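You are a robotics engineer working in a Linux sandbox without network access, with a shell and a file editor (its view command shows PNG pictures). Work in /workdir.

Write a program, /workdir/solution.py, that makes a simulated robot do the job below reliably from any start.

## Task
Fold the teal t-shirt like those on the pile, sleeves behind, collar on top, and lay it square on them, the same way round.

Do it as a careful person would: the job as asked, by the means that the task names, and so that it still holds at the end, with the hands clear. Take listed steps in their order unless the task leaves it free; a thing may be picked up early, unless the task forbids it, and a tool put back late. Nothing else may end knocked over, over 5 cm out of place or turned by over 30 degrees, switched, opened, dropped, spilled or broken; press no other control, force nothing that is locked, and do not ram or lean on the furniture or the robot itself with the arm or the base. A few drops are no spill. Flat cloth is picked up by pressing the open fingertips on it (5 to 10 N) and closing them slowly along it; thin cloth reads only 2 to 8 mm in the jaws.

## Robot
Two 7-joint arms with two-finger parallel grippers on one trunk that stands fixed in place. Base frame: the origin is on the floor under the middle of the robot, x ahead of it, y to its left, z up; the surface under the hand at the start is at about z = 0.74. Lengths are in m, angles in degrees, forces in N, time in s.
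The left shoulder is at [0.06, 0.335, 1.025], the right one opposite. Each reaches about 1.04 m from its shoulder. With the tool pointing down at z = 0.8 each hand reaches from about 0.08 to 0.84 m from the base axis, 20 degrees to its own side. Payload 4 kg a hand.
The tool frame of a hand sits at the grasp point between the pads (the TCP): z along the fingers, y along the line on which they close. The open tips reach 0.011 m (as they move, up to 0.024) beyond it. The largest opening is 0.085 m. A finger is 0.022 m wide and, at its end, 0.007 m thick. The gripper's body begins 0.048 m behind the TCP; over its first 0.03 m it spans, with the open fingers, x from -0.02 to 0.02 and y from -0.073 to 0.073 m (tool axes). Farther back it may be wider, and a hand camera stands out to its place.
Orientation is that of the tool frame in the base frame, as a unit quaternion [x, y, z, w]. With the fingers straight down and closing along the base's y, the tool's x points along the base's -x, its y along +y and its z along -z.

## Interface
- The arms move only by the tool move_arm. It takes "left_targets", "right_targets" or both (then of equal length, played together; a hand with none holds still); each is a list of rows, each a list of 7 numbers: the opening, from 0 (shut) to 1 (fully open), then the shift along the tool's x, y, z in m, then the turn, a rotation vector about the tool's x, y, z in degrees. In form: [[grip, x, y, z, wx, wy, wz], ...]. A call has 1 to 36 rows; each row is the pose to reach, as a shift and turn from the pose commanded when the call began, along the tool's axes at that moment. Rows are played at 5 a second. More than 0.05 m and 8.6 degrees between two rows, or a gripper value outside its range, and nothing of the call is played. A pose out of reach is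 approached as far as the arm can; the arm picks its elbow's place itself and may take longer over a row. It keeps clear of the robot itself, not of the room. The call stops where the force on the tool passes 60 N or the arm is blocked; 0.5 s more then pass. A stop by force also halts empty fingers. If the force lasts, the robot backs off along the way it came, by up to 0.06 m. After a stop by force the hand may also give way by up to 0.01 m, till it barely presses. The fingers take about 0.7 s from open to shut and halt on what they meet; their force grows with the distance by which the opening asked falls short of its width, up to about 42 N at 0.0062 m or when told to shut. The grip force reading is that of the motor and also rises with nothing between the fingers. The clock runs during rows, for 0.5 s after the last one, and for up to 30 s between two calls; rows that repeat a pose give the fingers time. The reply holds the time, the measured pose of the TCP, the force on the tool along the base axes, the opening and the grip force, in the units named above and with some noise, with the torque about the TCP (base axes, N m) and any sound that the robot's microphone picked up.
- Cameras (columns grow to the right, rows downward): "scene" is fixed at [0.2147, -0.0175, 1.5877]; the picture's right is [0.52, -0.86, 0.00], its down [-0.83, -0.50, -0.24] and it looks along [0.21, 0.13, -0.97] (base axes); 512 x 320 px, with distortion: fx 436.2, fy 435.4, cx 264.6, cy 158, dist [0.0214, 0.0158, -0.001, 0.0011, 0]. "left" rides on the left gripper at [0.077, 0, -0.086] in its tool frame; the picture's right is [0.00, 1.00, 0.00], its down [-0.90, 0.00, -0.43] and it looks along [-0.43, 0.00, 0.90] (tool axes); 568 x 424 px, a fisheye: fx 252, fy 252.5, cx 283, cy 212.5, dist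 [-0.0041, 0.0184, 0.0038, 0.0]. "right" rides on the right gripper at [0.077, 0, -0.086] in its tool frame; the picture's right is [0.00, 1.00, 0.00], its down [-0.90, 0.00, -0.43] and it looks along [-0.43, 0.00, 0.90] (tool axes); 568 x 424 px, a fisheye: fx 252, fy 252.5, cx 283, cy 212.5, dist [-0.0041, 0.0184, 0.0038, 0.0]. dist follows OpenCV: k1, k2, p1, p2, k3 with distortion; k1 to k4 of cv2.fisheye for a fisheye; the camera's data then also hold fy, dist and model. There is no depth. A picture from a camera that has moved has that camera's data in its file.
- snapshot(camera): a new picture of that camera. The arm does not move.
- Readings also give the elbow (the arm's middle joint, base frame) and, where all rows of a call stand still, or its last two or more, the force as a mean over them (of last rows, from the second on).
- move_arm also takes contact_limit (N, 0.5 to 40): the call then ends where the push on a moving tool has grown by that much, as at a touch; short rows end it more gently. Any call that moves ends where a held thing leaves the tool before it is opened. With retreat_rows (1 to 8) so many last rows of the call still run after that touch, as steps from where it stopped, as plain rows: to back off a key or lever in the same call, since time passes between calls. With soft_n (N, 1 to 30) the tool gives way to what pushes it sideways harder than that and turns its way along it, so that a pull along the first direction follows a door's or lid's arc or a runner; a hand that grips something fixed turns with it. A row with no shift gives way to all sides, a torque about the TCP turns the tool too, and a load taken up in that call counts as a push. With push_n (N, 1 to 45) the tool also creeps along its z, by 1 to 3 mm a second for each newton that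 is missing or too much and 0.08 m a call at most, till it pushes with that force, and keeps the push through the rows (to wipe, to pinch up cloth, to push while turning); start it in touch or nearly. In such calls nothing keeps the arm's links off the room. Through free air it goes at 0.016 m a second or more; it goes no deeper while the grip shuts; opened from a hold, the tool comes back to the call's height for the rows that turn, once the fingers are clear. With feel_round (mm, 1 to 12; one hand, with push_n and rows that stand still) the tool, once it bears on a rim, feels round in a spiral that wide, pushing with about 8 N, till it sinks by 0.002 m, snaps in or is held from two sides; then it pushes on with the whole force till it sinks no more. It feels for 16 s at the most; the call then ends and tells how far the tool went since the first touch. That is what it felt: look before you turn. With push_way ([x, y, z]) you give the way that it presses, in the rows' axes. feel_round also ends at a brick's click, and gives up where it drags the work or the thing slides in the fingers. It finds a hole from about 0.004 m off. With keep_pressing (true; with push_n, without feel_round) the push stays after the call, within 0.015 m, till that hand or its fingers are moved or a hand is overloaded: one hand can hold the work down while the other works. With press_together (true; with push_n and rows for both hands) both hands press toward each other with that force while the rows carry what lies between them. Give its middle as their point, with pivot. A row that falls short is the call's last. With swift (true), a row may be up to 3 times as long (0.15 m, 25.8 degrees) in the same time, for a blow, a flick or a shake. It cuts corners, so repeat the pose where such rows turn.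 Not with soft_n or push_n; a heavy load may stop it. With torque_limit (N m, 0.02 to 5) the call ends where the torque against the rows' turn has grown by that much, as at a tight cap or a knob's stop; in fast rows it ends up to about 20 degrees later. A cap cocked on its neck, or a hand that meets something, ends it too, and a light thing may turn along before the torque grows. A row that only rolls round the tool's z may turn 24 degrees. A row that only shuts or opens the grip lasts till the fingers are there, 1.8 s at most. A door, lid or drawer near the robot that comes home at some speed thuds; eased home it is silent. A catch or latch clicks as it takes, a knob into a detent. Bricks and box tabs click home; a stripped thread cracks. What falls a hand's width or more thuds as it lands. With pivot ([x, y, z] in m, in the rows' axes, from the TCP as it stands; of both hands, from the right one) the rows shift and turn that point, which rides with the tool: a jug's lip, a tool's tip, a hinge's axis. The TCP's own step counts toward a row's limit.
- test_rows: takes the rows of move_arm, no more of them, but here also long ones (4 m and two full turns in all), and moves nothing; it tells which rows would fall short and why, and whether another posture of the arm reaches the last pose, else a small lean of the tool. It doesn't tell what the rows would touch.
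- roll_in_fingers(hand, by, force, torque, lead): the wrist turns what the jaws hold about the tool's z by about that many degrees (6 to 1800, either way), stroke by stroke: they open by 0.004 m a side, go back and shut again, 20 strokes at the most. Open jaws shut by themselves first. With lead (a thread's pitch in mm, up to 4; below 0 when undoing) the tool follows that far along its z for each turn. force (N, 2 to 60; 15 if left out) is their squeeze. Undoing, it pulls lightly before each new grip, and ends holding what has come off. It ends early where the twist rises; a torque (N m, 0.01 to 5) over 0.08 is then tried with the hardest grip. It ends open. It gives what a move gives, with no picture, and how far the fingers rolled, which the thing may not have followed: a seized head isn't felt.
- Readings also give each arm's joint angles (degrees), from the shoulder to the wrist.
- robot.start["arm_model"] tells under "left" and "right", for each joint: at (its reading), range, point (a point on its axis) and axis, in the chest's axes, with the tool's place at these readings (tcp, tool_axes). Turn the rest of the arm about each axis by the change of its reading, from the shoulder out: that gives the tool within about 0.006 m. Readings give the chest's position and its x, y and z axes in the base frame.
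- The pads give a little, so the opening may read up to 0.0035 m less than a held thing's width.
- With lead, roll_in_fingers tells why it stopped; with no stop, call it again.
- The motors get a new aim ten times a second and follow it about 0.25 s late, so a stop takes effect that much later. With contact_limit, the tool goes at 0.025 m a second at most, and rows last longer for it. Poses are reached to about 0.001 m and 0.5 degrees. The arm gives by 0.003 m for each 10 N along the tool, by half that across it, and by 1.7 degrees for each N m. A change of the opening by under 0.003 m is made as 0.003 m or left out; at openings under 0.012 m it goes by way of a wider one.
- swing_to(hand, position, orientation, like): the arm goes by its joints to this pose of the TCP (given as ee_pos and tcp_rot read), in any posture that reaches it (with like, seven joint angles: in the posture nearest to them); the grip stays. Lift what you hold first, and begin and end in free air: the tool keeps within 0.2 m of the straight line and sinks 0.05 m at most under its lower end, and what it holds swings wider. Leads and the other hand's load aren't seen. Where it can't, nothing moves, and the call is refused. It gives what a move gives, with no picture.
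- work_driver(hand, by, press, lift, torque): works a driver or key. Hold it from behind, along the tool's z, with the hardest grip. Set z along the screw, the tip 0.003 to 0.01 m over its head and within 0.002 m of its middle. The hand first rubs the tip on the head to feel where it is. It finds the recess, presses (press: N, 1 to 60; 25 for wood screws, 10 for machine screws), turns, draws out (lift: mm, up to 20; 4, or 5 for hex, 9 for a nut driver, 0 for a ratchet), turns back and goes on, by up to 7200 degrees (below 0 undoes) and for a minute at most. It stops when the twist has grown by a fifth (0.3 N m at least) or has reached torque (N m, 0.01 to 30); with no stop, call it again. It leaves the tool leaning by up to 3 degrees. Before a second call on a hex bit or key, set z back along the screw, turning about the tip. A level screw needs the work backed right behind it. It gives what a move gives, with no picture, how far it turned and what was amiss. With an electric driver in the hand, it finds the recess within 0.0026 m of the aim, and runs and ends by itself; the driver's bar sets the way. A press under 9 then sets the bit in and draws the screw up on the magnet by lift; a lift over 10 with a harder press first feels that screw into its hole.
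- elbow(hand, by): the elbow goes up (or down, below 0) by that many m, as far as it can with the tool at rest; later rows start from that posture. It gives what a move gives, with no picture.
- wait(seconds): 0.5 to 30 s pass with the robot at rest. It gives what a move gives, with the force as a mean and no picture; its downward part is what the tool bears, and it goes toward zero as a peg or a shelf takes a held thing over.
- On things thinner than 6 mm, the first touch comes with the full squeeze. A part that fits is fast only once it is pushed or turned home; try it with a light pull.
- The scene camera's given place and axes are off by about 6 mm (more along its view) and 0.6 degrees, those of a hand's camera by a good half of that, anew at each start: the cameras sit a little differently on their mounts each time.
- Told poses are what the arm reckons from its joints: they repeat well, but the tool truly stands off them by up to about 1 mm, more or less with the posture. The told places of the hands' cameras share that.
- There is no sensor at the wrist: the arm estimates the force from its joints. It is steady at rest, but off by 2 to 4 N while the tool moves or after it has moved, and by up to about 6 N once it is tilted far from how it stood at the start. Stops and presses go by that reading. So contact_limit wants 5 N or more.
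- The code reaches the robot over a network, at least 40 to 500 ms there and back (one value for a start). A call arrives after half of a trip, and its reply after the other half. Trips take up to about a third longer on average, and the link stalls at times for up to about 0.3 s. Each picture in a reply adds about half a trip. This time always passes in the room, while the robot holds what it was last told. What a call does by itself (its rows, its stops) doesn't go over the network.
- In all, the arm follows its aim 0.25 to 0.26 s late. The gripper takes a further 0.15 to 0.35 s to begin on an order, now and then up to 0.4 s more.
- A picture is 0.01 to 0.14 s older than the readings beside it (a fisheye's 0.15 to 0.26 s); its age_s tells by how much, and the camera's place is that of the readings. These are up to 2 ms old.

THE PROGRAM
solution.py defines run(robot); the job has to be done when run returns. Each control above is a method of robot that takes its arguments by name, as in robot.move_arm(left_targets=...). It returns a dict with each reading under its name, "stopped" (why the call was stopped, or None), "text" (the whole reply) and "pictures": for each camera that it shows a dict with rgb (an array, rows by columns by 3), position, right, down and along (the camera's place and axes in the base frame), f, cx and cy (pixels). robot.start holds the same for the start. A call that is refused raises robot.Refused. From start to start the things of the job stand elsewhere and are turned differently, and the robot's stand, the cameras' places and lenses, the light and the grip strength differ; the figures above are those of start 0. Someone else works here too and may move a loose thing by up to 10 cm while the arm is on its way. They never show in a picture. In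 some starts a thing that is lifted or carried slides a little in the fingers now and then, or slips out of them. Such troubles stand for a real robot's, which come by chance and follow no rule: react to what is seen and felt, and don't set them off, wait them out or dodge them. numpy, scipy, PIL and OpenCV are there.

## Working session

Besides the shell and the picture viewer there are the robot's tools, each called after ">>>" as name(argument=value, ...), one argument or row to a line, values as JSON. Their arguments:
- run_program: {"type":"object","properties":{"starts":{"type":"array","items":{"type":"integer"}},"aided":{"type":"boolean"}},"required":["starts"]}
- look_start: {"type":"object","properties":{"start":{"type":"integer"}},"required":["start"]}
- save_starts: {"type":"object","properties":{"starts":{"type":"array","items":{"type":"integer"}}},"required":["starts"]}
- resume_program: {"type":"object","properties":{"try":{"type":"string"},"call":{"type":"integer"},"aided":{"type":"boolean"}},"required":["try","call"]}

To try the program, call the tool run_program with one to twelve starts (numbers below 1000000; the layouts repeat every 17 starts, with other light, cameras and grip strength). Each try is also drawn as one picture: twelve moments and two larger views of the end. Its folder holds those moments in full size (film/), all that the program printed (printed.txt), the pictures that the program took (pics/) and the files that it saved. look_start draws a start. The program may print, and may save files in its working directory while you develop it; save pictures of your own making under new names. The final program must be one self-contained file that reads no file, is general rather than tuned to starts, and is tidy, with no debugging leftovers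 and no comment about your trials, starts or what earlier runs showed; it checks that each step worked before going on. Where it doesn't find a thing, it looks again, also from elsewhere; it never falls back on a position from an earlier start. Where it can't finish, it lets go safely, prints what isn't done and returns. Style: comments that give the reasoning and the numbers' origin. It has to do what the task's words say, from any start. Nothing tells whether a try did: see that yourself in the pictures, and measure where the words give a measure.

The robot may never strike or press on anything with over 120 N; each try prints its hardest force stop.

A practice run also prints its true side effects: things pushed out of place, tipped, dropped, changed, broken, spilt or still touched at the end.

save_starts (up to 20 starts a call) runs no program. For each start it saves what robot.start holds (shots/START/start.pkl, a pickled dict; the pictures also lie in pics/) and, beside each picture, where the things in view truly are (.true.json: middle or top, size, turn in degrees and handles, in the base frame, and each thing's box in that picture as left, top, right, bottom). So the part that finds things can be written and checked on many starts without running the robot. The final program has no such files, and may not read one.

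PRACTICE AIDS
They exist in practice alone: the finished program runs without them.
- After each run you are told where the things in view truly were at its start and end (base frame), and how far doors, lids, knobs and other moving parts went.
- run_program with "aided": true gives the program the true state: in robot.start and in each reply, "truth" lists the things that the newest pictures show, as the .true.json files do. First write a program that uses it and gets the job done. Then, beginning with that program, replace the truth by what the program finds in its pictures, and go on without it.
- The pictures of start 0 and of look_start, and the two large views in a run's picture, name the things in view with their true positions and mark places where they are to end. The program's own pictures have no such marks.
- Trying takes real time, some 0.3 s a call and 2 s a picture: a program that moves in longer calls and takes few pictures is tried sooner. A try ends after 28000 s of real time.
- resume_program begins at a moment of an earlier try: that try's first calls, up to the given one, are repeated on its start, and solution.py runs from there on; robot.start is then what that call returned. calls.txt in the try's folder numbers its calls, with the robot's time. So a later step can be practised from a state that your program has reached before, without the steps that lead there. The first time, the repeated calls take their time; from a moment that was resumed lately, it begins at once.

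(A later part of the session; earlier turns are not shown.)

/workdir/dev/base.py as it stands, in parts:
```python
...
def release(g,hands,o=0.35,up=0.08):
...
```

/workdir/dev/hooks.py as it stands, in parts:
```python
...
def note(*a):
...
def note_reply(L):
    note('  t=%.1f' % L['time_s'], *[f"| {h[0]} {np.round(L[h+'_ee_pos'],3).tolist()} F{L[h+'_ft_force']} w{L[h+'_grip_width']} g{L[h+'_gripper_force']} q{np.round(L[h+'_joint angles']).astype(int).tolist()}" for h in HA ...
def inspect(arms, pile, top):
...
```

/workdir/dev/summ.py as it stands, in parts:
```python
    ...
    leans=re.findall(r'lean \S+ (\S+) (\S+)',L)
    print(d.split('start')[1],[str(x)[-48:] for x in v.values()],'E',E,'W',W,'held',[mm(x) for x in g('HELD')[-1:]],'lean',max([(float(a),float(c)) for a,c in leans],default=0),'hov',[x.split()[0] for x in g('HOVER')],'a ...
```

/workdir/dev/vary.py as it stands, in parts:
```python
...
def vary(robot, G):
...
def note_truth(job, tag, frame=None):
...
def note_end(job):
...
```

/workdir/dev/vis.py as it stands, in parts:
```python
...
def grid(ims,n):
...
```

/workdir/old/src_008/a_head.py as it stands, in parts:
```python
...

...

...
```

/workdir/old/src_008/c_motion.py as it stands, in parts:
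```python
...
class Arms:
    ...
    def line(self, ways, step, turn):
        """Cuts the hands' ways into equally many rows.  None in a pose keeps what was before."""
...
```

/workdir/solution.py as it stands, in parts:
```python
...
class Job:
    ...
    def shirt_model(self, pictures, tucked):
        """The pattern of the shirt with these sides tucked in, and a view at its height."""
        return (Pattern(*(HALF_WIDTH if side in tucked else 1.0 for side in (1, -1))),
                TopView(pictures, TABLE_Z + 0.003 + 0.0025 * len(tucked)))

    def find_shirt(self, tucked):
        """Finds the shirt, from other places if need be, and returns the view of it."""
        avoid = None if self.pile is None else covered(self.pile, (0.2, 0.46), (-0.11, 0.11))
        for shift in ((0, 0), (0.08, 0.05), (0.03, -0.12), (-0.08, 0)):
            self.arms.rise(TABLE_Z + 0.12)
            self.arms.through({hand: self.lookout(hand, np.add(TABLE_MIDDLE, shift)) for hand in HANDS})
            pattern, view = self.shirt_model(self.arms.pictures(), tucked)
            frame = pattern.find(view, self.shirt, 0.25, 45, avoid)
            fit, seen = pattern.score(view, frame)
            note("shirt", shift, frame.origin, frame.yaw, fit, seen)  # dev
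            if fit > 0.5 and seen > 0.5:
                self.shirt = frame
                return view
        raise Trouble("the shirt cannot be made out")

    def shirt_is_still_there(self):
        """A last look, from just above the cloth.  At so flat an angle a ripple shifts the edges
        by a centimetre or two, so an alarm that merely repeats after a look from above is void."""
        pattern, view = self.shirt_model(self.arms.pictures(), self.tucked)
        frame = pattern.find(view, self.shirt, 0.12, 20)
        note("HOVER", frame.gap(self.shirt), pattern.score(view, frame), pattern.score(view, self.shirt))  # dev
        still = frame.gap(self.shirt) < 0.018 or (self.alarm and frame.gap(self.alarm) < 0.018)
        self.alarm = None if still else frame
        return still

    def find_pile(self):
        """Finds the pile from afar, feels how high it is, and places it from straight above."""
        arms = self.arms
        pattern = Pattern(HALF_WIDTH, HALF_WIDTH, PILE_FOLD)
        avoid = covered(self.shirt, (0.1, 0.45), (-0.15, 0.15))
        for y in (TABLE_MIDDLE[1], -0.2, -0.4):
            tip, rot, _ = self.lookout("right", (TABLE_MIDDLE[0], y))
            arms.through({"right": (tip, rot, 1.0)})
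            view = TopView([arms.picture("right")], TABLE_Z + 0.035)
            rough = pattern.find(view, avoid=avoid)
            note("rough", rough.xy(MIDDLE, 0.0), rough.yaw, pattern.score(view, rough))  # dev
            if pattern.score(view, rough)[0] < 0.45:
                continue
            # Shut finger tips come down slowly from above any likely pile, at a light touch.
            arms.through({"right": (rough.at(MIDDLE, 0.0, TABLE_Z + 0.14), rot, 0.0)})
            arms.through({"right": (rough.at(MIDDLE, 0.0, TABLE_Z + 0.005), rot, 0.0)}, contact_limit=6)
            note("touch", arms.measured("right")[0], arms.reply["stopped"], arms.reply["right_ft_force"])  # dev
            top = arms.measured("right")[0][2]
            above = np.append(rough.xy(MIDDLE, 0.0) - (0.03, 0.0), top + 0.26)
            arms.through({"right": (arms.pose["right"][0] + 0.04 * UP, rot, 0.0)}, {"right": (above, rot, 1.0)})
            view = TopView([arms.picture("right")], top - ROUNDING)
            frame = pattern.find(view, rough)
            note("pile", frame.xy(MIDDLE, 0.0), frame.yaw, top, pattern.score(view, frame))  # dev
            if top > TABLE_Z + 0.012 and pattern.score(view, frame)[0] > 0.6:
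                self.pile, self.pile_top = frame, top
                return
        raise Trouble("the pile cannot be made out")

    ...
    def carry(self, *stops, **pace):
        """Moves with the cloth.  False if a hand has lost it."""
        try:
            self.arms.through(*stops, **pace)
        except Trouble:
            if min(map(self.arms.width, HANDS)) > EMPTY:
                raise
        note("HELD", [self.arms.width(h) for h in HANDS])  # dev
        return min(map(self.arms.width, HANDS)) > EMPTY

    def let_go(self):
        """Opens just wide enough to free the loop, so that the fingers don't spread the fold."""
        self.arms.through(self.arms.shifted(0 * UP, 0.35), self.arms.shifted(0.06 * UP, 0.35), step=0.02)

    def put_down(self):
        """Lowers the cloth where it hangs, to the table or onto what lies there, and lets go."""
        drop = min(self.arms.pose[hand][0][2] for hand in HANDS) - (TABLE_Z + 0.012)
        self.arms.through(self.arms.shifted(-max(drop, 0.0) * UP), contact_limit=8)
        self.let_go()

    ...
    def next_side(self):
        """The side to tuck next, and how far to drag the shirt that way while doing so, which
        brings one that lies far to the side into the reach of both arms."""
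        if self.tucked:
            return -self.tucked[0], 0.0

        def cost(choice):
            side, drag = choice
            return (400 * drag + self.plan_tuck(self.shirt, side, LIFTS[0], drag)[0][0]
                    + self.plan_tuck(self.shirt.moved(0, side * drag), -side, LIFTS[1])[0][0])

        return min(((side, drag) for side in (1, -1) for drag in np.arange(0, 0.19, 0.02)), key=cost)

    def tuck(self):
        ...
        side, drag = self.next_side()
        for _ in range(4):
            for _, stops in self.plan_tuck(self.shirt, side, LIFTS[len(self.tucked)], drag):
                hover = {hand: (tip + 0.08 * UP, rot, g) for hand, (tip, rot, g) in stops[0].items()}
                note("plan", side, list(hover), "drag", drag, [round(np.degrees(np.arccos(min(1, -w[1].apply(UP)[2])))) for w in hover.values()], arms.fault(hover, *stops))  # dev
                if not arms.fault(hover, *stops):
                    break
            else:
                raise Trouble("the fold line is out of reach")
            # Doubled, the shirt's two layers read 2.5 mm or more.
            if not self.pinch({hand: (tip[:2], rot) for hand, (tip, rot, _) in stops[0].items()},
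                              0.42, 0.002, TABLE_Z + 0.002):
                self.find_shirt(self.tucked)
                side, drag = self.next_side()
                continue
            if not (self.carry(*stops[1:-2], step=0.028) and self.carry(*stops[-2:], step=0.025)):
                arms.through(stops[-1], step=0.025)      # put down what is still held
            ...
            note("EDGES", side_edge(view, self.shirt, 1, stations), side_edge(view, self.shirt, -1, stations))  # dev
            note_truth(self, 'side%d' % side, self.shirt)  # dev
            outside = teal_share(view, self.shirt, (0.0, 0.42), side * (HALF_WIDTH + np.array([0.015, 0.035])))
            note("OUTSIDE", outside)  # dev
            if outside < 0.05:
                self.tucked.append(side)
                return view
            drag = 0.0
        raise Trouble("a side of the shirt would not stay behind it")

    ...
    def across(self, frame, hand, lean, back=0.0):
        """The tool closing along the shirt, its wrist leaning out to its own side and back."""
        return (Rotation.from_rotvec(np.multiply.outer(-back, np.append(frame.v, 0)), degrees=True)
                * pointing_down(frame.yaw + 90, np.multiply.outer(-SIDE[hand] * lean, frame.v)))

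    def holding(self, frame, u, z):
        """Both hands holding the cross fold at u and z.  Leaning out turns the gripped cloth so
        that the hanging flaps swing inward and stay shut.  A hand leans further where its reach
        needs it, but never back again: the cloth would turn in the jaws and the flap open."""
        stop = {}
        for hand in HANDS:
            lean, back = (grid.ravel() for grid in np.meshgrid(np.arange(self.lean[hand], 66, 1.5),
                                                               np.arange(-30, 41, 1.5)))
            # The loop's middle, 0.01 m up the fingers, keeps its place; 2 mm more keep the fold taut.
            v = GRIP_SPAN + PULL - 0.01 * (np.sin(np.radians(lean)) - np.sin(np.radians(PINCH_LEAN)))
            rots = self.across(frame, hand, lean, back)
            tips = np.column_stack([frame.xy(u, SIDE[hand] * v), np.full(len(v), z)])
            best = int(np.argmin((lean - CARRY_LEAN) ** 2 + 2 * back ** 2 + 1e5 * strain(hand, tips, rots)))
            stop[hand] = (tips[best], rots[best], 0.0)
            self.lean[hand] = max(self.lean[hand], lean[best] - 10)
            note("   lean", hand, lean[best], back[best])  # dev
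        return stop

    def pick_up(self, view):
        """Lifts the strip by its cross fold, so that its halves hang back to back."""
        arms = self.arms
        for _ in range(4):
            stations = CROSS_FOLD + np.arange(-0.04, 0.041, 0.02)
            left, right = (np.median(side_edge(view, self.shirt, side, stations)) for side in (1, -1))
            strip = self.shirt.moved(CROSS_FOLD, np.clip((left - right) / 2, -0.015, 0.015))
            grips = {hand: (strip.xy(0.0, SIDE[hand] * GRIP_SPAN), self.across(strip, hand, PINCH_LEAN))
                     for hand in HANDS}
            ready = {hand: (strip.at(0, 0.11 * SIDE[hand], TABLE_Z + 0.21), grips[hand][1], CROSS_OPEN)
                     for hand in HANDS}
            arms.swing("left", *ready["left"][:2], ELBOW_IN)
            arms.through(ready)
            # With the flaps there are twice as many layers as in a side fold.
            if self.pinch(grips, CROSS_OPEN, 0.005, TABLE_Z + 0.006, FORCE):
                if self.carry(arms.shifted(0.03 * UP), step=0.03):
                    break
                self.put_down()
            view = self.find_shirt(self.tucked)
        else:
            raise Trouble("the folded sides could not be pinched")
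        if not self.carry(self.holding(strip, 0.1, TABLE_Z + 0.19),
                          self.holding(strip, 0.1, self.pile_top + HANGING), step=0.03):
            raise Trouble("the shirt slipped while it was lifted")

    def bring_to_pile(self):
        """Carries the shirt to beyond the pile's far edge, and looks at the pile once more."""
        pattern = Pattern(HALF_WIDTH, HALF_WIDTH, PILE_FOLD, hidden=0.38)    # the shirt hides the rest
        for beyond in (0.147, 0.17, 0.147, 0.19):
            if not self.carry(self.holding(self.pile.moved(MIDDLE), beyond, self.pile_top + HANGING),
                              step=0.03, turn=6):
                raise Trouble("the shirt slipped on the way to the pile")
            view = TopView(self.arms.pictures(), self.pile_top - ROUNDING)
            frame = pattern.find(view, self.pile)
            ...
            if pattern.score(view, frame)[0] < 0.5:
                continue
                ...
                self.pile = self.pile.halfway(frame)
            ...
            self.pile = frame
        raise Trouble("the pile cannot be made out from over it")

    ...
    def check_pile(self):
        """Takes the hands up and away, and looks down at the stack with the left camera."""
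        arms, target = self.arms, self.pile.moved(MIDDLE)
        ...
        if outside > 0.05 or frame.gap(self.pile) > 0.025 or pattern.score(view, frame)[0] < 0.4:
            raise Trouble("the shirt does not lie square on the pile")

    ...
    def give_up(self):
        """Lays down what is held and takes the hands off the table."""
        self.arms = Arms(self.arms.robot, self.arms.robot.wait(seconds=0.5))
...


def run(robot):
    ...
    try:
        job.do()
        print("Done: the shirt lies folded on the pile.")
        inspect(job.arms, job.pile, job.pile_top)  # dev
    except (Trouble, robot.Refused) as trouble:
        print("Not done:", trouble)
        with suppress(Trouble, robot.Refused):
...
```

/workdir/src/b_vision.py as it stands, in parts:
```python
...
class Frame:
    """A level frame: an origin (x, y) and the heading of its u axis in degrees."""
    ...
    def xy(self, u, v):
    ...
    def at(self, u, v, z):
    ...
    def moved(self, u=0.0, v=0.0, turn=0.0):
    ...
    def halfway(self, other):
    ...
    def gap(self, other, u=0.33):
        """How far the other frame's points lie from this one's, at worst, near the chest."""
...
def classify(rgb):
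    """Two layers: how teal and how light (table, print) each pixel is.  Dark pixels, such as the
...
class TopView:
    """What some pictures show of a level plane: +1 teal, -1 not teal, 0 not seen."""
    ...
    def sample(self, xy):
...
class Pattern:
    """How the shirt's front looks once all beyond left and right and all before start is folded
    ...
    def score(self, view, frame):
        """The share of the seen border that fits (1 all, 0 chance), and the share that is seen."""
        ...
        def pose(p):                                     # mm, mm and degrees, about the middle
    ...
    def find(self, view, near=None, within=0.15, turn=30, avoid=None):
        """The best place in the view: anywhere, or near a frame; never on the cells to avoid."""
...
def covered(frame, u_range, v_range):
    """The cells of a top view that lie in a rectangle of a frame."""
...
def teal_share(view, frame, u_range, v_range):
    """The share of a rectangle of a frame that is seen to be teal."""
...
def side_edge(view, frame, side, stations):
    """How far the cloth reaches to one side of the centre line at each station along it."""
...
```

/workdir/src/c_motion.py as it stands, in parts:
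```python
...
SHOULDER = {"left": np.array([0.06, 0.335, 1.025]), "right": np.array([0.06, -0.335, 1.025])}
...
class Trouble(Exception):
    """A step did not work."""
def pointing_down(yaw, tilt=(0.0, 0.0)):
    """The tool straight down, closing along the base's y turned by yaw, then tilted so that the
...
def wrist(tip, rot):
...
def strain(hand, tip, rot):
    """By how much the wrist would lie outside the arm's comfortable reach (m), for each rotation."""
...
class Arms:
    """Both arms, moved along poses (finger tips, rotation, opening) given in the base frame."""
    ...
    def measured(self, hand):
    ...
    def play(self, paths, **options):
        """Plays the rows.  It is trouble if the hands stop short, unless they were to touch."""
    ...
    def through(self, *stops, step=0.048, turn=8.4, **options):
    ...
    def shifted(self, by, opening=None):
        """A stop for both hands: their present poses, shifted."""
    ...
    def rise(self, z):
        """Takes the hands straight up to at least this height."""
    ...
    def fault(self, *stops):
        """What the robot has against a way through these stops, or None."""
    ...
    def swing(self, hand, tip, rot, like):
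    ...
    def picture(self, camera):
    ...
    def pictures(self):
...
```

```bash
cd /workdir && cat > dev/chk.py <<'F'
import sys,glob,json,re,cv2,numpy as np
exec(open('/workdir/src/a_head.py').read()); exec(open('/workdir/src/b_vision.py').read())
def load(f):
    j=json.load(open(f[:-4]+'.json')); j['rgb']=np.ascontiguousarray(cv2.imread(f)[...,::-1]); j['class']=classify(j['rgb']); return j
for d in sorted(sum((glob.glob(f'/workdir/runs/{b}_start*') for b in sys.argv[1:]),[])):
    L=open(d+'/log.txt').read(); m=re.search(r'(?m)^TARGET \[\s*(\S+)\s+(\S+)\s*\] (\S+)',L); c=re.search(r'(?m)^CHECK (.*)',L)
    if not m or not c: continue
    T=Frame(float(m[1]),float(m[2]),float(m[3])); fs=sorted(glob.glob(d+'/pics/*_left.png'))
    f=fs[-2] if len(re.findall(r't=',L[c.end():]))>0 and 'Done' in open(d+'/printed.txt').read() else fs[-1]
    p=load(f); out=[]
    view=TopView([p],0.781+0.015)
    for side in (1,-1):
        out.append(1000*np.max(side_edge(view,T,side,np.arange(-0.09,0.09,0.01))))
    u=np.arange(0.085,0.2,0.001)
    for end in (1,-1):
        U,V=np.meshgrid(end*u,np.arange(-0.08,0.081,0.01)); s=view.sample(T.xy(U,V))>0.2
        out.append(1000*max(u[np.nonzero(r)[0][-1]] if r.any() else 0 for r in s))
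    e=re.search(r'(?m)^END .*corners (.*) hem (.*) top',L)
    print(d[-12:],f[-12:-9],np.round(out).astype(int),e and (e[1],e[2]),c[1])
F
python3 dev/chk.py 011 012 013 014 015
```

```text
011_start137 071 [111 114 121  99] None 0.0292 (0.584, 0.805) 0.0003
011_start138 072 [104 104 126 101] None 0.0179 (0.635, 0.818) 0.0
011_start139 072 [101  94 111 107] None 0.0063 (0.713, 0.798) 0.0
011_start140 072 [100  94 119 102] None 0.0106 (0.662, 0.809) 0.0
011_start141 071 [ 99 102 115 100] None 0.0136 (0.621, 0.802) 0.0
011_start142 072 [ 90  95 112 112] None 0.0057 (0.804, 0.798) 0.0
011_start143 072 [ 93  90 110 107] None 0.0057 (0.736, 0.751) 0.0
011_start144 071 [ 96  86 111 107] None 0.0104 (0.682, 0.816) 0.0
011_start145 072 [ 92  94 115 103] None 0.0099 (0.705, 0.797) 0.0
011_start146 072 [ 96  86 113 105] None 0.0092 (0.756, 0.802) 0.0
011_start147 071 [102  91 111 108] None 0.0062 (0.777, 0.763) 0.0
011_start148 072 [101  95 108 109] None 0.0059 (0.821, 0.736) 0.0
012_start137 089 [103  88 113 110] None 0.0067 (0.892, 0.766) 0.0
012_start138 091 [ 87  93 123 100] None 0.012 (0.716, 0.816) 0.0
012_start139 089 [ 85  95 111 108] None 0.0078 (0.813, 0.793) 0.0
012_start140 090 [ 91 103 119 104] None 0.0093 (0.796, 0.789) 0.0
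012_start141 105 [115 105 115 101] None 0.0181 (0.587, 0.825) 0.0006
012_start142 106 [ 94  95 111 113] None 0.0015 (0.899, 0.777) 0.0
012_start144 110 [ 99 103 113 103] None 0.0129 (0.724, 0.812) 0.0
012_start145 106 [ 97 103 104 116] None 0.0111 (0.76, 0.785) 0.0
012_start146 107 [ 91 102 100 123] None 0.0139 (0.659, 0.815) 0.0
012_start147 105 [103  92 111 108] None 0.0053 (0.766, 0.768) 0.0
012_start148 107 [111  82 105 112] None 0.0157 (0.838, 0.751) 0.0
013_start137 075 [ 99  84 112 113] None 0.0098 (0.893, 0.777) 0.0
013_start138 077 [ 86 111 103 117] None 0.0082 (0.572, 0.795) 0.0
013_start139 076 [ 85  96 105 116] None 0.008 (0.646, 0.796) 0.0
013_start140 077 [ 82  97 120 105] None 0.0107 (0.726, 0.803) 0.0
013_start141 076 [ 92  96 116 103] None 0.0122 (0.689, 0.74) 0.0
013_start142 075 [ 89  93 105 117] None 0.0076 (0.876, 0.775) 0.0
013_start143 076 [ 93 107  95 120] None 0.0194 (0.622, 0.793) 0.0
013_start144 075 [ 90 101 103 113] None 0.0124 (0.604, 0.787) 0.0
013_start145 076 [ 94  88 116 111] None 0.009 (0.846, 0.767) 0.0
013_start146 076 [ 90  94  99 122] None 0.0131 (0.756, 0.802) 0.0
013_start147 075 [104  84 114 116] None 0.0161 (0.763, 0.741) 0.0
013_start148 076 [101  95 104 119] None 0.0119 (0.748, 0.74) 0.0
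014_start137 075 [100  86 116 104] ('-90,-86 104,-74 103,92 -100,78', '14 -10') 0.015 (0.785, 0.77) 0.0
014_start138 077 [ 85  97 117 103] ('-90,84 -102,-81 111,-77 107,88', '26 -11') 0.01 (0.705, 0.821) 0.0
014_start139 075 [ 84 102 113 109] ('-100,-82 97,-92 105,84 -93,84', '44 -13') 0.0111 (0.784, 0.787) 0.0
014_start140 077 [107  93 118 109] ('-98,86 -101,-81 109,-79 93,120', '115 0') 0.0082 (0.594, 0.823) 0.0
014_start141 075 [ 95 105 114 101] ('-94,-90 105,-98 99,88 -88,88', '73 -21') 0.0188 (0.586, 0.81) 0.0
014_start142 076 [ 93  89 113 112] ('-92,83 -94,-83 109,-67 104,91', '18 -25') 0.0061 (0.817, 0.783) 0.0
014_start143 076 [ 93  98 110 107] ('-98,-76 109,-80 104,89 -92,88', '32 -35') 0.0075 (0.789, 0.738) 0.0
014_start144 076 [ 87  96 111 104] ('-92,75 -90,-84 103,-89 104,85', '31 -39') 0.0078 (0.739, 0.808) 0.0
014_start145 076 [ 90  92 117 105] ('-96,88 -85,-86 112,-68 100,95', '15 -10') 0.0104 (0.816, 0.783) 0.0
014_start146 076 [109  92 114 105] ('-102,78 -97,-78 108,-83 100,94', '82 -19') 0.0079 (0.74, 0.804) 0.0
014_start147 075 [107  83 112 104] ('-91,-76 103,-80 97,102 -97,90', '28 -7') 0.0142 (0.694, 0.775) 0.0
014_start148 076 [101  88 114 107] ('-97,-73 104,-78 99,96 -96,85', '20 -46') 0.0079 (0.858, 0.733) 0.0
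015_start137 076 [ 92  89 117 103] ('-95,-86 101,-84 101,85 -96,84', '7 -11') 0.0093 (0.831, 0.752) 0.0
015_start138 077 [ 89  92 120 100] ('-89,88 -84,-80 114,-81 108,89', '22 -33') 0.0118 (0.725, 0.82) 0.0
015_start139 076 [ 84 107 109 111] ('-110,-81 94,-94 100,74 -97,84', '12 -38') 0.0165 (0.778, 0.785) 0.0
015_start140 076 [ 83  98 123 104] ('-95,88 -98,-80 107,-81 105,85', '27 -11') 0.0126 (0.822, 0.785) 0.0
015_start141 076 [ 97  97 117 101] ('-87,-91 115,-72 91,104 -95,84', '76 -14') 0.0127 (0.647, 0.772) 0.0
015_start142 076 [ 89  99 112 108] ('-95,81 -91,-85 102,-90 99,88', '5 -48') 0.0076 (0.842, 0.781) 0.0
015_start143 076 [ 92  99 109 111] ('-103,-78 105,-84 104,80 -94,86', '9 -38') 0.0106 (0.801, 0.734) 0.0
015_start144 075 [ 87  92 113 107] ('-93,81 -94,-87 106,-85 105,81', '25 -24') 0.0043 (0.722, 0.811) 0.0
015_start145 076 [ 89  93 122 103] ('-99,82 -87,-86 106,-74 101,92', '28 -3') 0.0122 (0.871, 0.779) 0.0
015_start146 076 [ 90  83 117 105] ('-89,81 -93,-84 110,-81 114,73', '20 -12') 0.0076 (0.635, 0.815) 0.0
015_start147 074 [100  87 116 114] ('-95,-85 103,-72 98,93 -110,80', '17 -18') 0.013 (0.826, 0.733) 0.0
015_start148 076 [107  83 112 106] ('-93,-84 106,-71 101,96 -103,88', '22 -6') 0.0148 (0.883, 0.719) 0.0
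```

```bash
cd /workdir && python3 - <<'F'
import glob,re,numpy as np
R=[]
for d in sorted(glob.glob('runs/01[2-5]_start*')):
    L=open(d+'/log.txt').read()
    E=re.findall(r'(?m)^EDGES \[(.*?)\] \[(.*?)\]',L); T=re.findall(r'(?m)^TRUTH side(\S+) (\S+) (.*)',L)
    if len(E)!=2 or len(T)!=2: continue
    s=int(T[0][0]); e0=[np.array(x.split(),float) for x in E[0]]; e1=[np.array(x.split(),float) for x in E[1]]
    far=e0[1 if s==1 else 0]
    P=[[int(x) for x in p.split(',')] for p in T[1][2].split()[:4]]
    second=P[1][1] if s==1 else P[0][1]; first=P[0][1] if s==1 else P[1][1]
    e=re.search(r'hem (\S+) (\S+) top',L)
    R.append((round(far[0]*1000),d[5:],s,(far[:3]*1000).astype(int),'flaps',abs(first),abs(second),'width',((e1[0]+e1[1])*1000).astype(int),e and e.groups()))
for r in sorted(R,key=lambda r:r[0]): print(*r[1:])
F
```

```text
015_start141 -1 [151 155 158] flaps 49 43 width [187 188 181 177 170] ('76', '-14')
012_start141 -1 [152 156 159] flaps 44 46 width [196 191 186 180 177] None
014_start141 -1 [153 159 161] flaps 35 47 width [191 185 184 181 177] ('73', '-21')
013_start141 -1 [155 159 160] flaps 39 47 width [190 187 183 178 174] None
014_start142 1 [160 162 163] flaps 23 27 width [178 175 174 169 168] ('18', '-25')
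013_start145 -1 [161 166 167] flaps 21 28 width [176 170 172 172 173] None
014_start145 -1 [161 165 166] flaps 34 33 width [184 178 175 173 176] ('15', '-10')
012_start144 -1 [162 162 163] flaps 29 28 width [175 177 176 174 176] None
012_start145 -1 [162 166 166] flaps 27 33 width [182 175 172 170 172] None
013_start140 -1 [162 163 165] flaps 13 18 width [170 169 167 165 165] None
014_start140 -1 [162 164 164] flaps 34 65 width [196 190 182 176 173] ('115', '0')
015_start145 -1 [162 164 164] flaps 40 33 width [184 179 178 173 178] ('28', '-3')
012_start140 -1 [163 163 164] flaps 30 30 width [185 181 180 174 172] None
012_start143 1 [163 164 165] flaps 36 23 width [174 177 174 169 164] None
013_start143 1 [163 165 165] flaps 30 27 width [170 175 172 169 167] None
015_start140 -1 [163 164 164] flaps 22 29 width [177 177 176 170 173] ('27', '-11')
015_start143 1 [163 164 165] flaps 30 29 width [170 176 172 169 166] ('9', '-38')
015_start144 -1 [163 164 164] flaps 24 31 width [179 173 170 166 169] ('25', '-24')
015_start146 -1 [163 164 164] flaps 29 26 width [170 172 169 165 164] ('20', '-12')
012_start142 1 [164 165 165] flaps 70 30 width [182 178 176 173 166] None
013_start142 1 [164 165 165] flaps 76 19 width [170 168 168 169 169] None
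013_start144 -1 [164 166 166] flaps 33 33 width [179 178 175 172 176] None
014_start143 1 [164 164 163] flaps 42 33 width [181 181 175 170 169] ('32', '-35')
014_start144 -1 [164 166 166] flaps 21 27 width [173 175 173 172 175] ('31', '-39')
015_start139 1 [165 165 165] flaps 31 23 width [175 178 174 173 170] ('12', '-38')
015_start142 -1 [165 166 166] flaps 39 21 width [183 176 169 166 169] ('5', '-48')
012_start139 1 [166 166 166] flaps 25 24 width [176 177 170 170 169] None
013_start146 -1 [166 166 165] flaps 21 27 width [179 173 172 168 169] None
015_start138 1 [166 167 168] flaps 34 25 width [184 179 175 169 169] ('22', '-33')
012_start148 -1 [167 167 167] flaps 19 28 width [176 173 172 170 172] None
013_start139 1 [167 167 166] flaps 40 27 width [182 179 172 170 170] None
013_start147 -1 [167 168 168] flaps 17 28 width [176 173 170 166 164] None
014_start146 -1 [167 167 167] flaps 20 28 width [177 176 176 173 174] ('82', '-19')
014_start148 -1 [167 167 167] flaps 19 18 width [173 168 168 168 168] ('20', '-46')
015_start148 -1 [167 167 168] flaps 25 29 width [177 178 177 176 176] ('22', '-6')
012_start146 -1 [168 167 166] flaps 20 24 width [174 173 174 170 172] None
012_start147 -1 [168 169 169] flaps 14 21 width [175 175 173 168 168] None
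013_start138 1 [168 168 168] flaps 29 24 width [177 172 169 167 168] None
013_start148 -1 [168 168 167] flaps 22 19 width [176 174 172 167 169] None
014_start138 1 [168 168 167] flaps 33 26 width [181 174 169 168 166] ('26', '-11')
014_start139 1 [168 168 168] flaps 26 21 width [173 176 173 172 168] ('44', '-13')
014_start147 -1 [168 168 167] flaps 15 24 width [177 174 173 168 165] ('28', '-7')
015_start137 -1 [168 169 169] flaps 22 26 width [177 179 180 174 176] ('7', '-11')
015_start147 -1 [168 168 168] flaps 26 22 width [179 178 175 169 166] ('17', '-18')
012_start137 -1 [169 170 169] flaps 24 20 width [177 176 174 172 170] None
012_start138 1 [169 169 168] flaps 28 22 width [178 170 169 164 161] None
013_start137 -1 [170 170 169] flaps 35 21 width [183 180 176 169 168] None
014_start137 -1 [170 169 169] flaps 29 22 width [179 179 178 173 174] ('14', '-10')
```

```bash
cd /workdir && cp -r src old/src_015 && cat > src/a_head.py <<'F'
"""Folds the t-shirt like those on the pile and lays it square on them.

The shirt lies face up and is to stay so, so every fold is made by lifting the fold line itself:

1. The hand cameras find the shirt and the pile; a light touch gives the pile's height.
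2. Both hands pinch the ends of a side's fold line and lift it.  The side and its sleeve hang
   down, and are paid out under the body as the line is laid back.  Then the other side.
3. Both hands pinch the strip across its middle and lift it: the halves hang back to back.
4. The fold is drawn down over the pile from the far edge to the near one, which lays the hem
   half underneath and the collar half on top.

Lengths are in m and angles in degrees.  A hand's place is that of its shut finger tips.
"""
from contextlib import suppress

import cv2
import numpy as np
from scipy.ndimage import map_coordinates
from scipy.optimize import minimize
from scipy.spatial.transform import Rotation

HANDS = ("left", "right")
SIDE = {"left": 1, "right": -1}
UP = np.array([0.0, 0.0, 1.0])
TABLE_Z = 0.74               # from the robot's description; pinches find the cloth by force

# The shirt, measured in top-down pictures: u runs from the middle of the hem to the collar, v to
# the left of that.  Each list is the half with v >= 0.
HEM = 0.166
OUTLINE = [(0, 0), (0, HEM), (0.260, 0.167), (0.248, 0.206), (0.334, 0.257), (0.404, 0.140),
           (0.432, 0.070), (0.446, 0.053), (0.434, 0.028), (0.431, 0)]
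EMBLEM = [(0.255, 0), (0.292, 0.029), (0.312, 0.037), (0.331, 0.032), (0.343, 0.017), (0.346, 0)]
LETTERING = [(0.224, 0), (0.224, 0.055), (0.246, 0.055), (0.246, 0)]
F
cat > src/d_job.py <<'F'


# ---------------------------------------------------------------------------------- the job

# The shirts on the pile, measured like the open one: 0.176 wide, and folded across 0.222 from
# the hem, so that their middle is 0.332 from it.
HALF_WIDTH, PILE_FOLD, MIDDLE = 0.088, 0.222, 0.332
ROUNDING = 0.008             # the pile's edges are rounded: its outline lies this far under its top
EMPTY = 0.0015               # shut jaws read 0 when empty, and 2 mm or more on cloth

# A side fold is pinched a finger's width inside the hem and the shoulder seam (u, v).  It is a
# little narrower at the shoulder, which spreads again while the shirt hangs.
FOLD_ENDS = ((0.02, 0.089), (0.407, 0.085))
# The fold line's way (inward, up), for the first and the second side.  It rises until the 0.17 m
# long sleeve hangs free, dips till the cuff touches, and returns at 45 degrees, which pays the
# flap out flat under the body.  The second goes up on an arc round the first fold, so that its
# sleeve is lifted over the first one rather than dragged across it.
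LIFTS = (((0.21, 0.20), (0.20, 0.155), (0.135, 0.13)),
         ((0.05, 0.115), (0.11, 0.16), (0.19, 0.172), (0.18, 0.15), (0.135, 0.125)))
HEM_SHARE = 0.78             # the hem's flap is only 0.077 long, so that end goes less far
ADAPT = 0.018  # dev

CROSS_FOLD = 0.215           # 7 mm before the pile's fold: the turn of the layers takes that up
# The side flaps reach in to about 0.025 from the centre line.  Hands 0.058 from it grip the
# middle of each flap; leaning out by 10 degrees they keep the left camera off the right gripper.
GRIP_SPAN, PINCH_LEAN = 0.058, 10
CARRY_LEAN = 29              # about 20 degrees more turn the hanging flaps inward (see holding)
HANGING = 0.238              # the fold over the pile's top: the longer half is 0.231 from it
# The fold's way onto the pile (u from the pile's middle, height over its top).  The hanging ends
# touch at the far edge first.  Coming down at 40 degrees keeps the halves taut and drags nothing.
# It ends 0.03 short of the near edge, which is the length of the loop in the jaws.
LAYING = ((0.141, 0.208), (0.046, 0.128), (-0.044, 0.048), (-0.080, 0.017))
# Letting go there (u, up, opening): the fingers comb that loop out toward the near edge, rising
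# as they go so as not to draw the top half along.
RELEASE = ((0, 0, 0.3), (-0.012, 0.010, 0.35), (-0.03, 0.02, 0.35), (-0.03, 0.06, 0.35))

TABLE_MIDDLE = (0.49, 0.03)  # the middle of what both hands reach
# Wrists in the middle of their last joint's range, which puts the cameras on the far side.
POSTURE = {"left": [4, 21, -25, 68, 10, 89, -26], "right": [12, 25, -25, 63, 12, 91, -34]}
# Turning and leaning the left hand swings its elbow out toward the wall: begin with it inboard.
ELBOW_IN = [26, 22, 14, 95, -19, 61, 80]


class Job:
    def __init__(self, robot):
        self.arms = Arms(robot, robot.start)
        self.shirt = self.view = None                    # the shirt's frame, and the last view of it
        self.pile = self.pile_top = None                 # the top shirt's frame, as if unfolded
        self.tucked = []                                 # the sides (1 left, -1 right) done
        self.lean = dict.fromkeys(HANDS, CARRY_LEAN)     # the least that each hand may lean now
        self.alarm = None                                # where a close look last placed the shirt

    # ------------------------------------------------------------------------------ finding

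    @staticmethod
    def lookout(hand, over):
        """From 0.47 m up, a camera sees the whole shirt past its own fingers."""
        return (np.array([over[0] + 0.02, over[1] + 0.15 * SIDE[hand], TABLE_Z + 0.36]),
                pointing_down(180, (4, 0)), 1.0)

    def look_at_shirt(self, tucked):
        """The pattern of the shirt with these sides tucked in, and a view at its height."""
        return (Pattern(*(HALF_WIDTH if side in tucked else 1.0 for side in (1, -1))),
                TopView(self.arms.pictures(), TABLE_Z + 0.003 + 0.0025 * len(tucked)))

    def find_shirt(self, tucked):
        """Finds the shirt, from other places if need be.  A fit of 0.5 means that three quarters
        of the seen border are right."""
        avoid = None if self.pile is None else covered(self.pile, (0.2, 0.46), (-0.11, 0.11))
        for shift in ((0, 0), (0.08, 0.05), (0.03, -0.12), (-0.08, 0)):
            self.arms.rise(TABLE_Z + 0.12)
            self.arms.through({hand: self.lookout(hand, np.add(TABLE_MIDDLE, shift)) for hand in HANDS})
            pattern, view = self.look_at_shirt(tucked)
            frame = pattern.find(view, self.shirt, 0.25, 45, avoid)
            fit, seen = pattern.score(view, frame)
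            note("shirt", shift, frame.origin, frame.yaw, fit, seen)  # dev
            if fit > 0.5 and seen > 0.5:
                self.shirt, self.view = frame, view
                return
        raise Trouble("the shirt cannot be made out")

    def shirt_is_still_there(self):
        """A last look, from just above the cloth.  At so flat an angle a ripple shifts the edges
        by a centimetre or two, so an alarm that merely repeats after a look from above is void."""
        pattern, view = self.look_at_shirt(self.tucked)
        frame = pattern.find(view, self.shirt, 0.12, 20)
        note("HOVER", frame.gap(self.shirt), pattern.score(view, frame), pattern.score(view, self.shirt))  # dev
        still = frame.gap(self.shirt) < 0.018 or (self.alarm and frame.gap(self.alarm) < 0.018)
        self.alarm = None if still else frame
        return still

    def find_pile(self):
        """Finds the pile from afar, feels how high it is, and places it from straight above."""
        arms = self.arms
        pattern = Pattern(HALF_WIDTH, HALF_WIDTH, PILE_FOLD)
        avoid = covered(self.shirt, (0.1, 0.45), (-0.15, 0.15))
        for y in (TABLE_MIDDLE[1], -0.2, -0.4, TABLE_MIDDLE[1]):
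            tip, rot, _ = self.lookout("right", (TABLE_MIDDLE[0], y))
            arms.through({"right": (tip, rot, 1.0)})
            view = TopView([arms.picture("right")], TABLE_Z + 0.035)         # about two shirts high
            rough = pattern.find(view, avoid=avoid)
            note("rough", rough.xy(MIDDLE, 0.0), rough.yaw, pattern.score(view, rough))  # dev
            if pattern.score(view, rough)[0] < 0.45:
                continue
            # Shut finger tips come down slowly from above any likely pile, to a light touch.
            arms.through({"right": (rough.at(MIDDLE, 0.0, TABLE_Z + 0.14), rot, 0.0)})
            arms.through({"right": (rough.at(MIDDLE, 0.0, TABLE_Z + 0.005), rot, 0.0)}, contact_limit=6)
            touch = arms.measured("right")[0]
            top = touch[2]
            # 0.03 m back, the camera is nearly over the pile and the fingers are clear of it.
            above = np.append(rough.xy(MIDDLE, 0.0) - (0.03, 0.0), top + 0.26)
            arms.through({"right": (touch + 0.04 * UP, rot, 0.0)}, {"right": (above, rot, 1.0)})
            view = TopView([arms.picture("right")], top - ROUNDING)
            frame = pattern.find(view, rough)
            note("pile", frame.xy(MIDDLE, 0.0), frame.yaw, top, pattern.score(view, frame))  # dev
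            # The touch must have met the pile, not the table beside it.
            if top > TABLE_Z + 0.012 and pattern.score(view, frame)[0] > 0.6:
                self.pile, self.pile_top = frame, top
                return
        raise Trouble("the pile cannot be made out")

    # ------------------------------------------------------------------------------ holding

    def pinch(self, grips, z, opening, push, least):
        """Pinches up a loop of the cloth at height z, at each hand's (place, rotation).  False,
        with nothing held, if the shirt has been moved or less than least comes into the jaws."""
        arms = self.arms

        def above(hands, height):
            # The height is that of the leaning fingers' lowest corner: 0.011 m is half their width,
            # and 0.05 m the outside of a fully open finger.
            return {hand: (np.append(xy, z + height + 0.011 * abs(rot.apply([1, 0, 0])[2])
                                     + opening * 0.05 * abs(rot.apply([0, 1, 0])[2])), rot, opening)
                    for hand, (xy, rot) in grips.items() if hand in hands}

        arms.through(above(HANDS, 0.08), above(HANDS, 0.035), above(HANDS, 0.035))
        if not self.shirt_is_still_there():
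            return False
        empty = HANDS
        for force in (push, 10):                         # 10 N is the most that is meant for cloth
            arms.through(above(empty, 0.003))
            # Four rows for the push to build up, then closing in steps gathers all the layers.
            closing = [opening] * 4 + list(np.linspace(opening, 0.17, 5)[1:]) + [0.0] * 3
            arms.play({hand: [(*arms.pose[hand][:2], g) for g in closing] for hand in empty}, push_n=force)
            note("PINCH", [(arms.width(h), arms.reply[h + "_gripper_force"]) for h in HANDS])  # dev
            empty = [hand for hand in HANDS if arms.width(hand) < least]
            if not empty:
                return True
            arms.through(above(empty, 0.02), above(empty, 0.02), step=0.01)
        self.let_go()
        return False

    def carry(self, *stops, **pace):
        """Moves with the cloth.  False if a hand has lost it."""
        try:
            self.arms.through(*stops, **pace)
        except Trouble:
            if min(map(self.arms.width, HANDS)) > EMPTY:
                raise
        note("HELD", [self.arms.width(h) for h in HANDS])  # dev
        return min(map(self.arms.width, HANDS)) > EMPTY

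    def let_go(self):
        """Opens just wide enough to free the loop, so that the fingers don't spread the fold."""
        self.arms.through(self.arms.shifted(0 * UP, 0.35), self.arms.shifted(0.06 * UP, 0.35), step=0.02)

    def put_down(self):
        """Lowers the cloth where it hangs, to the table or onto what lies there, and lets go."""
        drop = min(self.arms.pose[hand][0][2] for hand in HANDS) - (TABLE_Z + 0.012)
        self.arms.through(self.arms.shifted(-max(drop, 0.0) * UP), contact_limit=8)
        self.let_go()

    # ------------------------------------------------------------------------------ the sides

    @staticmethod
    def fold_ways(shirt, side, lift, drag, ripple):
        """The ways of a fold line's hem end and shoulder end, from the pinch to the release.  The
        line is laid down further out by drag, and pinched further in at the hem by ripple."""
        (u0, v0), (u1, v1) = FOLD_ENDS
        # (outward, up) of the hem end and of the shoulder end.  They leave the table steeply, and
        # land 0.01 m outward, which draws the body smooth.
        steps = [((-ripple, 0), (0, 0)), ((-ripple - 0.01, 0.03), (-0.01, 0.03))]
        steps += [((drag - HEM_SHARE * inward, HEM_SHARE * up), (drag - inward, up)) for inward, up in lift]
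        steps += [((drag + out, up),) * 2 for out, up in ((-0.03, 0.037), (0.01, 0.012))]
        hem_way, shoulder_way = [], []
        for hem, shoulder in steps:
            # In the air each hand pulls 4 mm to keep the line straight; a slanting line is shorter.
            taut = 0.004 - np.sum(np.subtract(hem, shoulder) ** 2) / (4 * (u1 - u0)) if hem[1] else 0.0
            hem_way.append(shirt.at(u0 - taut, side * (v0 + hem[0]), TABLE_Z + hem[1]))
            shoulder_way.append(shirt.at(u1 + taut, side * (v1 + shoulder[0]), TABLE_Z + shoulder[1]))
        return hem_way, shoulder_way

    def plan_tuck(self, shirt, side, lift, drag=0.0, ripple=0.0):
        """Both ways of sharing out the fold line's ends, as (cost, stops), the better first.  The
        cost is in degrees of lean; a centimetre out of reach counts as 30 of them."""
        ways = self.fold_ways(shirt, side, lift, drag, ripple)
        # A hand leans only along the line, so that both fingers touch, and only for its reach.
        leans = np.arange(-20, 46, 2)
        rots = pointing_down(shirt.yaw + 180, np.outer(leans, shirt.u))
        plans = []
        for near, far in (HANDS, HANDS[::-1]):
            stops, cost = [{} for _ in ways[0]], 0.0
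            for hand, way in zip((near, far), ways):
                prices = abs(leans) + 3000 * np.max([strain(hand, tip, rots) for tip in way], axis=0)
                cost += prices.min()
                for stop, tip in zip(stops, way):
                    stop[hand] = (tip, rots[int(np.argmin(prices))], 0.0)
            # Seen from above, the far arm passes the near wrist: 0.2 m is ample, 0.12 m tight.
            room = 1.0
            for stop in stops:
                p, q = (wrist(*stop[hand][:2])[:2] - SHOULDER[far][:2] for hand in (near, far))
                room = min(room, SIDE[near] * (q[0] * p[1] - q[1] * p[0]) / np.linalg.norm(q))
            plans.append((cost + 400 * max(0.2 - room, 0) + 3000 * max(0.12 - room, 0), stops))
        return sorted(plans, key=lambda plan: plan[0])

    def next_side(self):
        """The side to tuck next, and how far to drag the shirt that way while doing so, which
        brings one that lies far to the side into the reach of both arms."""
        if self.tucked:
            return -self.tucked[0], 0.0

        def cost(choice):
            side, drag = choice
            return (400 * drag + self.plan_tuck(self.shirt, side, LIFTS[0], drag)[0][0]
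                    + self.plan_tuck(self.shirt.moved(0, side * drag), -side, LIFTS[1])[0][0])

        return min(((side, drag) for side in (1, -1) for drag in np.arange(0, 0.19, 0.02)), key=cost)

    def tuck(self):
        """Folds one side and its sleeve behind the shirt, and sees that they are gone."""
        arms = self.arms
        side, drag = self.next_side()
        for _ in range(4):
            # A ripple in the body draws the edge in.  Going by the edge keeps the flap's width.
            edge = np.median(side_edge(self.view, self.shirt, side, np.array([0.015, 0.03, 0.045])))
            ripple = np.clip(HEM - edge, 0.0, ADAPT)
            note("RIPPLE", ripple)  # dev
            for _, stops in self.plan_tuck(self.shirt, side, LIFTS[len(self.tucked)], drag, ripple):
                hover = {hand: (tip + 0.08 * UP, rot, g) for hand, (tip, rot, g) in stops[0].items()}
                note("plan", side, list(hover), "drag", drag, [round(np.degrees(np.arccos(min(1, -w[1].apply(UP)[2])))) for w in hover.values()], arms.fault(hover, *stops))  # dev
                if not arms.fault(hover, *stops):
                    break
            else:
                raise Trouble("the fold line is out of reach")
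            # 36 mm of cloth make a loop of both layers, which reads 2 mm or more.
            grips = {hand: (tip[:2], rot) for hand, (tip, rot, _) in stops[0].items()}
            if not self.pinch(grips, TABLE_Z + 0.002, opening=0.42, push=7.5, least=0.002):
                self.find_shirt(self.tucked)
                side, drag = self.next_side()
                continue
            if not (self.carry(*stops[1:-2], step=0.028) and self.carry(*stops[-2:], step=0.025)):
                arms.through(stops[-1], step=0.025)      # put down what is still held
            self.let_go()
            self.find_shirt(self.tucked + [side])
            stations = np.array([0.02, 0.11, 0.21, 0.31, 0.40])  # dev
            note("EDGES", side_edge(self.view, self.shirt, 1, stations), side_edge(self.view, self.shirt, -1, stations))  # dev
            note_truth(self, 'side%d' % side, self.shirt)  # dev
            # Nothing may stick out by more than 0.015 m.
            beside = side * (HALF_WIDTH + np.array([0.015, 0.035]))
            note("OUTSIDE", teal_share(self.view, self.shirt, (0.0, 0.42), beside))  # dev
            if teal_share(self.view, self.shirt, (0.0, 0.42), beside) < 0.05:
                self.tucked.append(side)
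                return
            drag = 0.0
        raise Trouble("a side of the shirt would not stay behind it")

    # ------------------------------------------------------------------------------ the stack

    @staticmethod
    def across(frame, hand, lean, back=0.0):
        """The tool closing along the shirt, its wrist leaning out to its own side and back."""
        return (Rotation.from_rotvec(np.multiply.outer(-back, np.append(frame.v, 0)), degrees=True)
                * pointing_down(frame.yaw + 90, np.multiply.outer(-SIDE[hand] * lean, frame.v)))

    def holding(self, frame, u, z):
        """Both hands holding the cross fold at u and z.  Leaning out turns the gripped cloth so
        that the hanging flaps swing inward and stay shut.  A hand leans further where its reach
        needs it, and then comes back by 10 degrees at most, or the flap would swing open."""
        stop = {}
        for hand in HANDS:
            lean, back = (grid.ravel() for grid in np.meshgrid(np.arange(self.lean[hand], 66, 1.5),
                                                               np.arange(-30, 41, 1.5)))
            # The loop's middle, 0.01 m up the fingers, keeps its place; 2 mm more keep the fold taut.
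            v = GRIP_SPAN + 0.002 - 0.01 * (np.sin(np.radians(lean)) - np.sin(np.radians(PINCH_LEAN)))
            rots = self.across(frame, hand, lean, back)
            tips = np.column_stack([frame.xy(u, SIDE[hand] * v), np.full(len(v), z)])
            best = int(np.argmin((lean - CARRY_LEAN) ** 2 + 2 * back ** 2 + 1e5 * strain(hand, tips, rots)))
            stop[hand] = (tips[best], rots[best], 0.0)
            self.lean[hand] = max(self.lean[hand], lean[best] - 10)
            note("   lean", hand, lean[best], back[best])  # dev
        return stop

    def pick_up(self):
        """Lifts the strip by its cross fold, so that its halves hang back to back."""
        arms = self.arms
        for _ in range(4):
            # The hands go by the strip's own edges, to get as much of one flap as of the other.
            stations = CROSS_FOLD + np.arange(-0.04, 0.041, 0.02)
            left, right = (np.median(side_edge(self.view, self.shirt, side, stations)) for side in (1, -1))
            strip = self.shirt.moved(CROSS_FOLD, np.clip((left - right) / 2, -0.015, 0.015))
            grips = {hand: (strip.xy(0.0, SIDE[hand] * GRIP_SPAN), self.across(strip, hand, PINCH_LEAN))
                     for hand in HANDS}
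            # The hands make their quarter turns well apart and well above the cloth.
            ready = {hand: (strip.at(0, 0.11 * SIDE[hand], TABLE_Z + 0.21), grips[hand][1], 0.64)
                     for hand in HANDS}
            arms.swing("left", *ready["left"][:2], ELBOW_IN)
            arms.through(ready)
            # With the flaps there are twice the layers of a side fold: the lowest come up only in
            # a longer loop (54 mm), and the jaws must then read more than a side fold's 4 mm.
            if self.pinch(grips, TABLE_Z + 0.006, opening=0.64, push=8.5, least=0.005):
                if self.carry(arms.shifted(0.03 * UP), step=0.03):
                    break
                self.put_down()
            self.find_shirt(self.tucked)
        else:
            raise Trouble("the folded sides could not be pinched")
        # Rising toward the collar lets the hem half slide under the fold without a swing.
        if not self.carry(self.holding(strip, 0.1, TABLE_Z + 0.19),
                          self.holding(strip, 0.1, self.pile_top + HANGING), step=0.03):
            raise Trouble("the shirt slipped while it was lifted")

    def bring_to_pile(self):
        """Carries the shirt to beyond the pile's far edge, and looks whether the pile is still
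        where it was; if that isn't clear, then again from a little further on."""
        pattern = Pattern(HALF_WIDTH, HALF_WIDTH, PILE_FOLD, hidden=0.38)    # the shirt hides the rest
        for beyond in (0.147, 0.17, 0.147, 0.19):
            if not self.carry(self.holding(self.pile.moved(MIDDLE), beyond, self.pile_top + HANGING),
                              step=0.03, turn=6):
                raise Trouble("the shirt slipped on the way to the pile")
            view = TopView(self.arms.pictures(), self.pile_top - ROUNDING)
            frame = pattern.find(view, self.pile)
            note("pile again", frame.xy(MIDDLE, 0.0), frame.yaw, frame.gap(self.pile), pattern.score(view, frame), pattern.score(view, self.pile))  # dev
            if pattern.score(view, frame)[0] < 0.5:
                continue
            if frame.gap(self.pile) < 0.02:              # two sightings that differ by camera errors
                self.pile = self.pile.halfway(frame)
                return
            self.pile = frame
        raise Trouble("the pile cannot be made out from over it")

    def lay_on_pile(self):
        """Lays the hanging halves down from the far edge to the near one, and lets go."""
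        arms, target = self.arms, self.pile.moved(MIDDLE)
        note("TARGET", target.origin, target.yaw)  # dev
        way = [self.holding(target, u, self.pile_top + up) for u, up in LAYING]
        note_truth(self, 'over')  # dev
        if not self.carry(*way, step=0.02):
            arms.through(way[-1], step=0.02)             # one hand finishes; the last look will tell
        ahead = np.append(target.u, 0)
        arms.through(*(arms.shifted(u * ahead + up * UP, opening) for u, up, opening in RELEASE), step=0.01)

    def check_pile(self):
        """Takes the hands up and away, and looks down at the stack with the left camera."""
        arms, target = self.arms, self.pile.moved(MIDDLE)
        self.lean = dict.fromkeys(HANDS, CARRY_LEAN)
        arms.through({hand: (tip, rot, 1.0) for hand, (tip, rot, _)
                      in self.holding(target, 0.0, self.pile_top + 0.22).items()})
        note_end(self)  # dev
        view = TopView([arms.picture("left")], self.pile_top + 0.015)        # the new shirt's edges
        pattern = Pattern(HALF_WIDTH, HALF_WIDTH, PILE_FOLD)
        frame = pattern.find(view, self.pile)
        # The task allows 0.025 m: bands that begin so far outside the pile's edges must be bare,
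        # and the collar and the print must show within as much of their places.
        length, width, band = MIDDLE - PILE_FOLD + 0.025, HALF_WIDTH + 0.025, np.array([0, 0.02])
        bands = ([(end * (length + band), (-width, width)) for end in (1, -1)]
                 + [((-length, length), side * (width + band)) for side in (1, -1)])
        outside = max(teal_share(view, target, *rectangle) for rectangle in bands)
        note("CHECK", frame.gap(self.pile), pattern.score(view, frame), outside)  # dev
        if outside > 0.01 or frame.gap(self.pile) > 0.025 or pattern.score(view, frame)[0] < 0.4:
            raise Trouble("the shirt does not lie square on the pile")

    def do(self):
        for hand in HANDS:
            self.arms.swing(hand, *self.lookout(hand, TABLE_MIDDLE)[:2], POSTURE[hand])
        self.find_shirt([])
        self.find_pile()
        self.tuck()
        self.tuck()
        self.pick_up()
        self.bring_to_pile()
        self.lay_on_pile()
        self.check_pile()

    def give_up(self):
        """Lays down what is held and takes the hands off the table."""
        self.arms = Arms(self.arms.robot, self.arms.robot.wait(seconds=0.5))
        if any(self.arms.pose[hand][2] == 0 and self.arms.width(hand) > EMPTY for hand in HANDS):
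            self.put_down()
        self.arms.rise(TABLE_Z + 0.2)


def run(robot):
    vary(robot, globals())  # dev
    job = Job(robot)
    try:
        job.do()
        print("Done: the shirt lies folded on the pile.")
        inspect(job.arms, job.pile, job.pile_top)  # dev
    except (Trouble, robot.Refused) as trouble:
        print("Not done:", trouble)
        with suppress(Trouble, robot.Refused):
            job.give_up()
F
cat > /tmp/cmp.py <<'F'
import numpy as np
def load(d):
    G={}
    exec(''.join(l for f in ('a_head','b_vision','c_motion','d_job') for l in open(f'/workdir/{d}/{f}.py') if not l.rstrip().endswith('# dev')),G); return G
A,B=load('old/src_015'),load('src')
for side in (1,-1):
  for k in (0,1):
    for drag in (0,0.06):
        a=A['Job'].plan_tuck(None,A['Frame'](0.25,0.03,9),side,A['LIFTS'][k],drag)
        j=B['Job'].__new__(B['Job']); b=j.plan_tuck(B['Frame'](0.25,0.03,9),side,B['LIFTS'][k],drag)
        print(side,k,drag,round(a[0][0],2),round(b[0][0],2),max(np.abs(s[h][0]-t[h][0]).max() for s,t in zip(a[0][1],b[0][1]) for h in s))
F
python3 /tmp/cmp.py
```

```text
1 0 0 33.24 33.24 0.0
1 0 0.06 50.63 50.63 5.551115123125783e-17
1 1 0 27.56 27.56 0.0
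1 1 0.06 44.35 44.35 5.551115123125783e-17
-1 0 0 6.38 6.38 0.0
-1 0 0.06 6.0 6.0 2.7755575615628914e-17
-1 1 0 3.54 3.54 0.0
-1 1 0.06 6.0 6.0 2.7755575615628914e-17
```

>>> save_starts(
  starts=[22,39,56,73,90,107,17,30,32,33,65,57],
)

```text
shots/22: start.pkl, pics/000_scene.true.json, pics/000_right.true.json, pics/000_left.true.json
shots/39: start.pkl, pics/000_scene.true.json, pics/000_right.true.json, pics/000_left.true.json
shots/56: start.pkl, pics/000_scene.true.json, pics/000_right.true.json, pics/000_left.true.json
shots/73: start.pkl, pics/000_scene.true.json, pics/000_right.true.json, pics/000_left.true.json
shots/90: start.pkl, pics/000_scene.true.json, pics/000_right.true.json, pics/000_left.true.json
shots/107: start.pkl, pics/000_scene.true.json, pics/000_right.true.json, pics/000_left.true.json
shots/17: start.pkl, pics/000_scene.true.json, pics/000_right.true.json, pics/000_left.true.json
shots/30: start.pkl, pics/000_scene.true.json, pics/000_right.true.json, pics/000_left.true.json
shots/32: start.pkl, pics/000_scene.true.json, pics/000_right.true.json, pics/000_left.true.json
shots/33: start.pkl, pics/000_scene.true.json, pics/000_right.true.json, pics/000_left.true.json
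shots/65: start.pkl, pics/000_scene.true.json, pics/000_right.true.json, pics/000_left.true.json
shots/57: start.pkl, pics/000_scene.true.json, pics/000_right.true.json, pics/000_left.true.json
```

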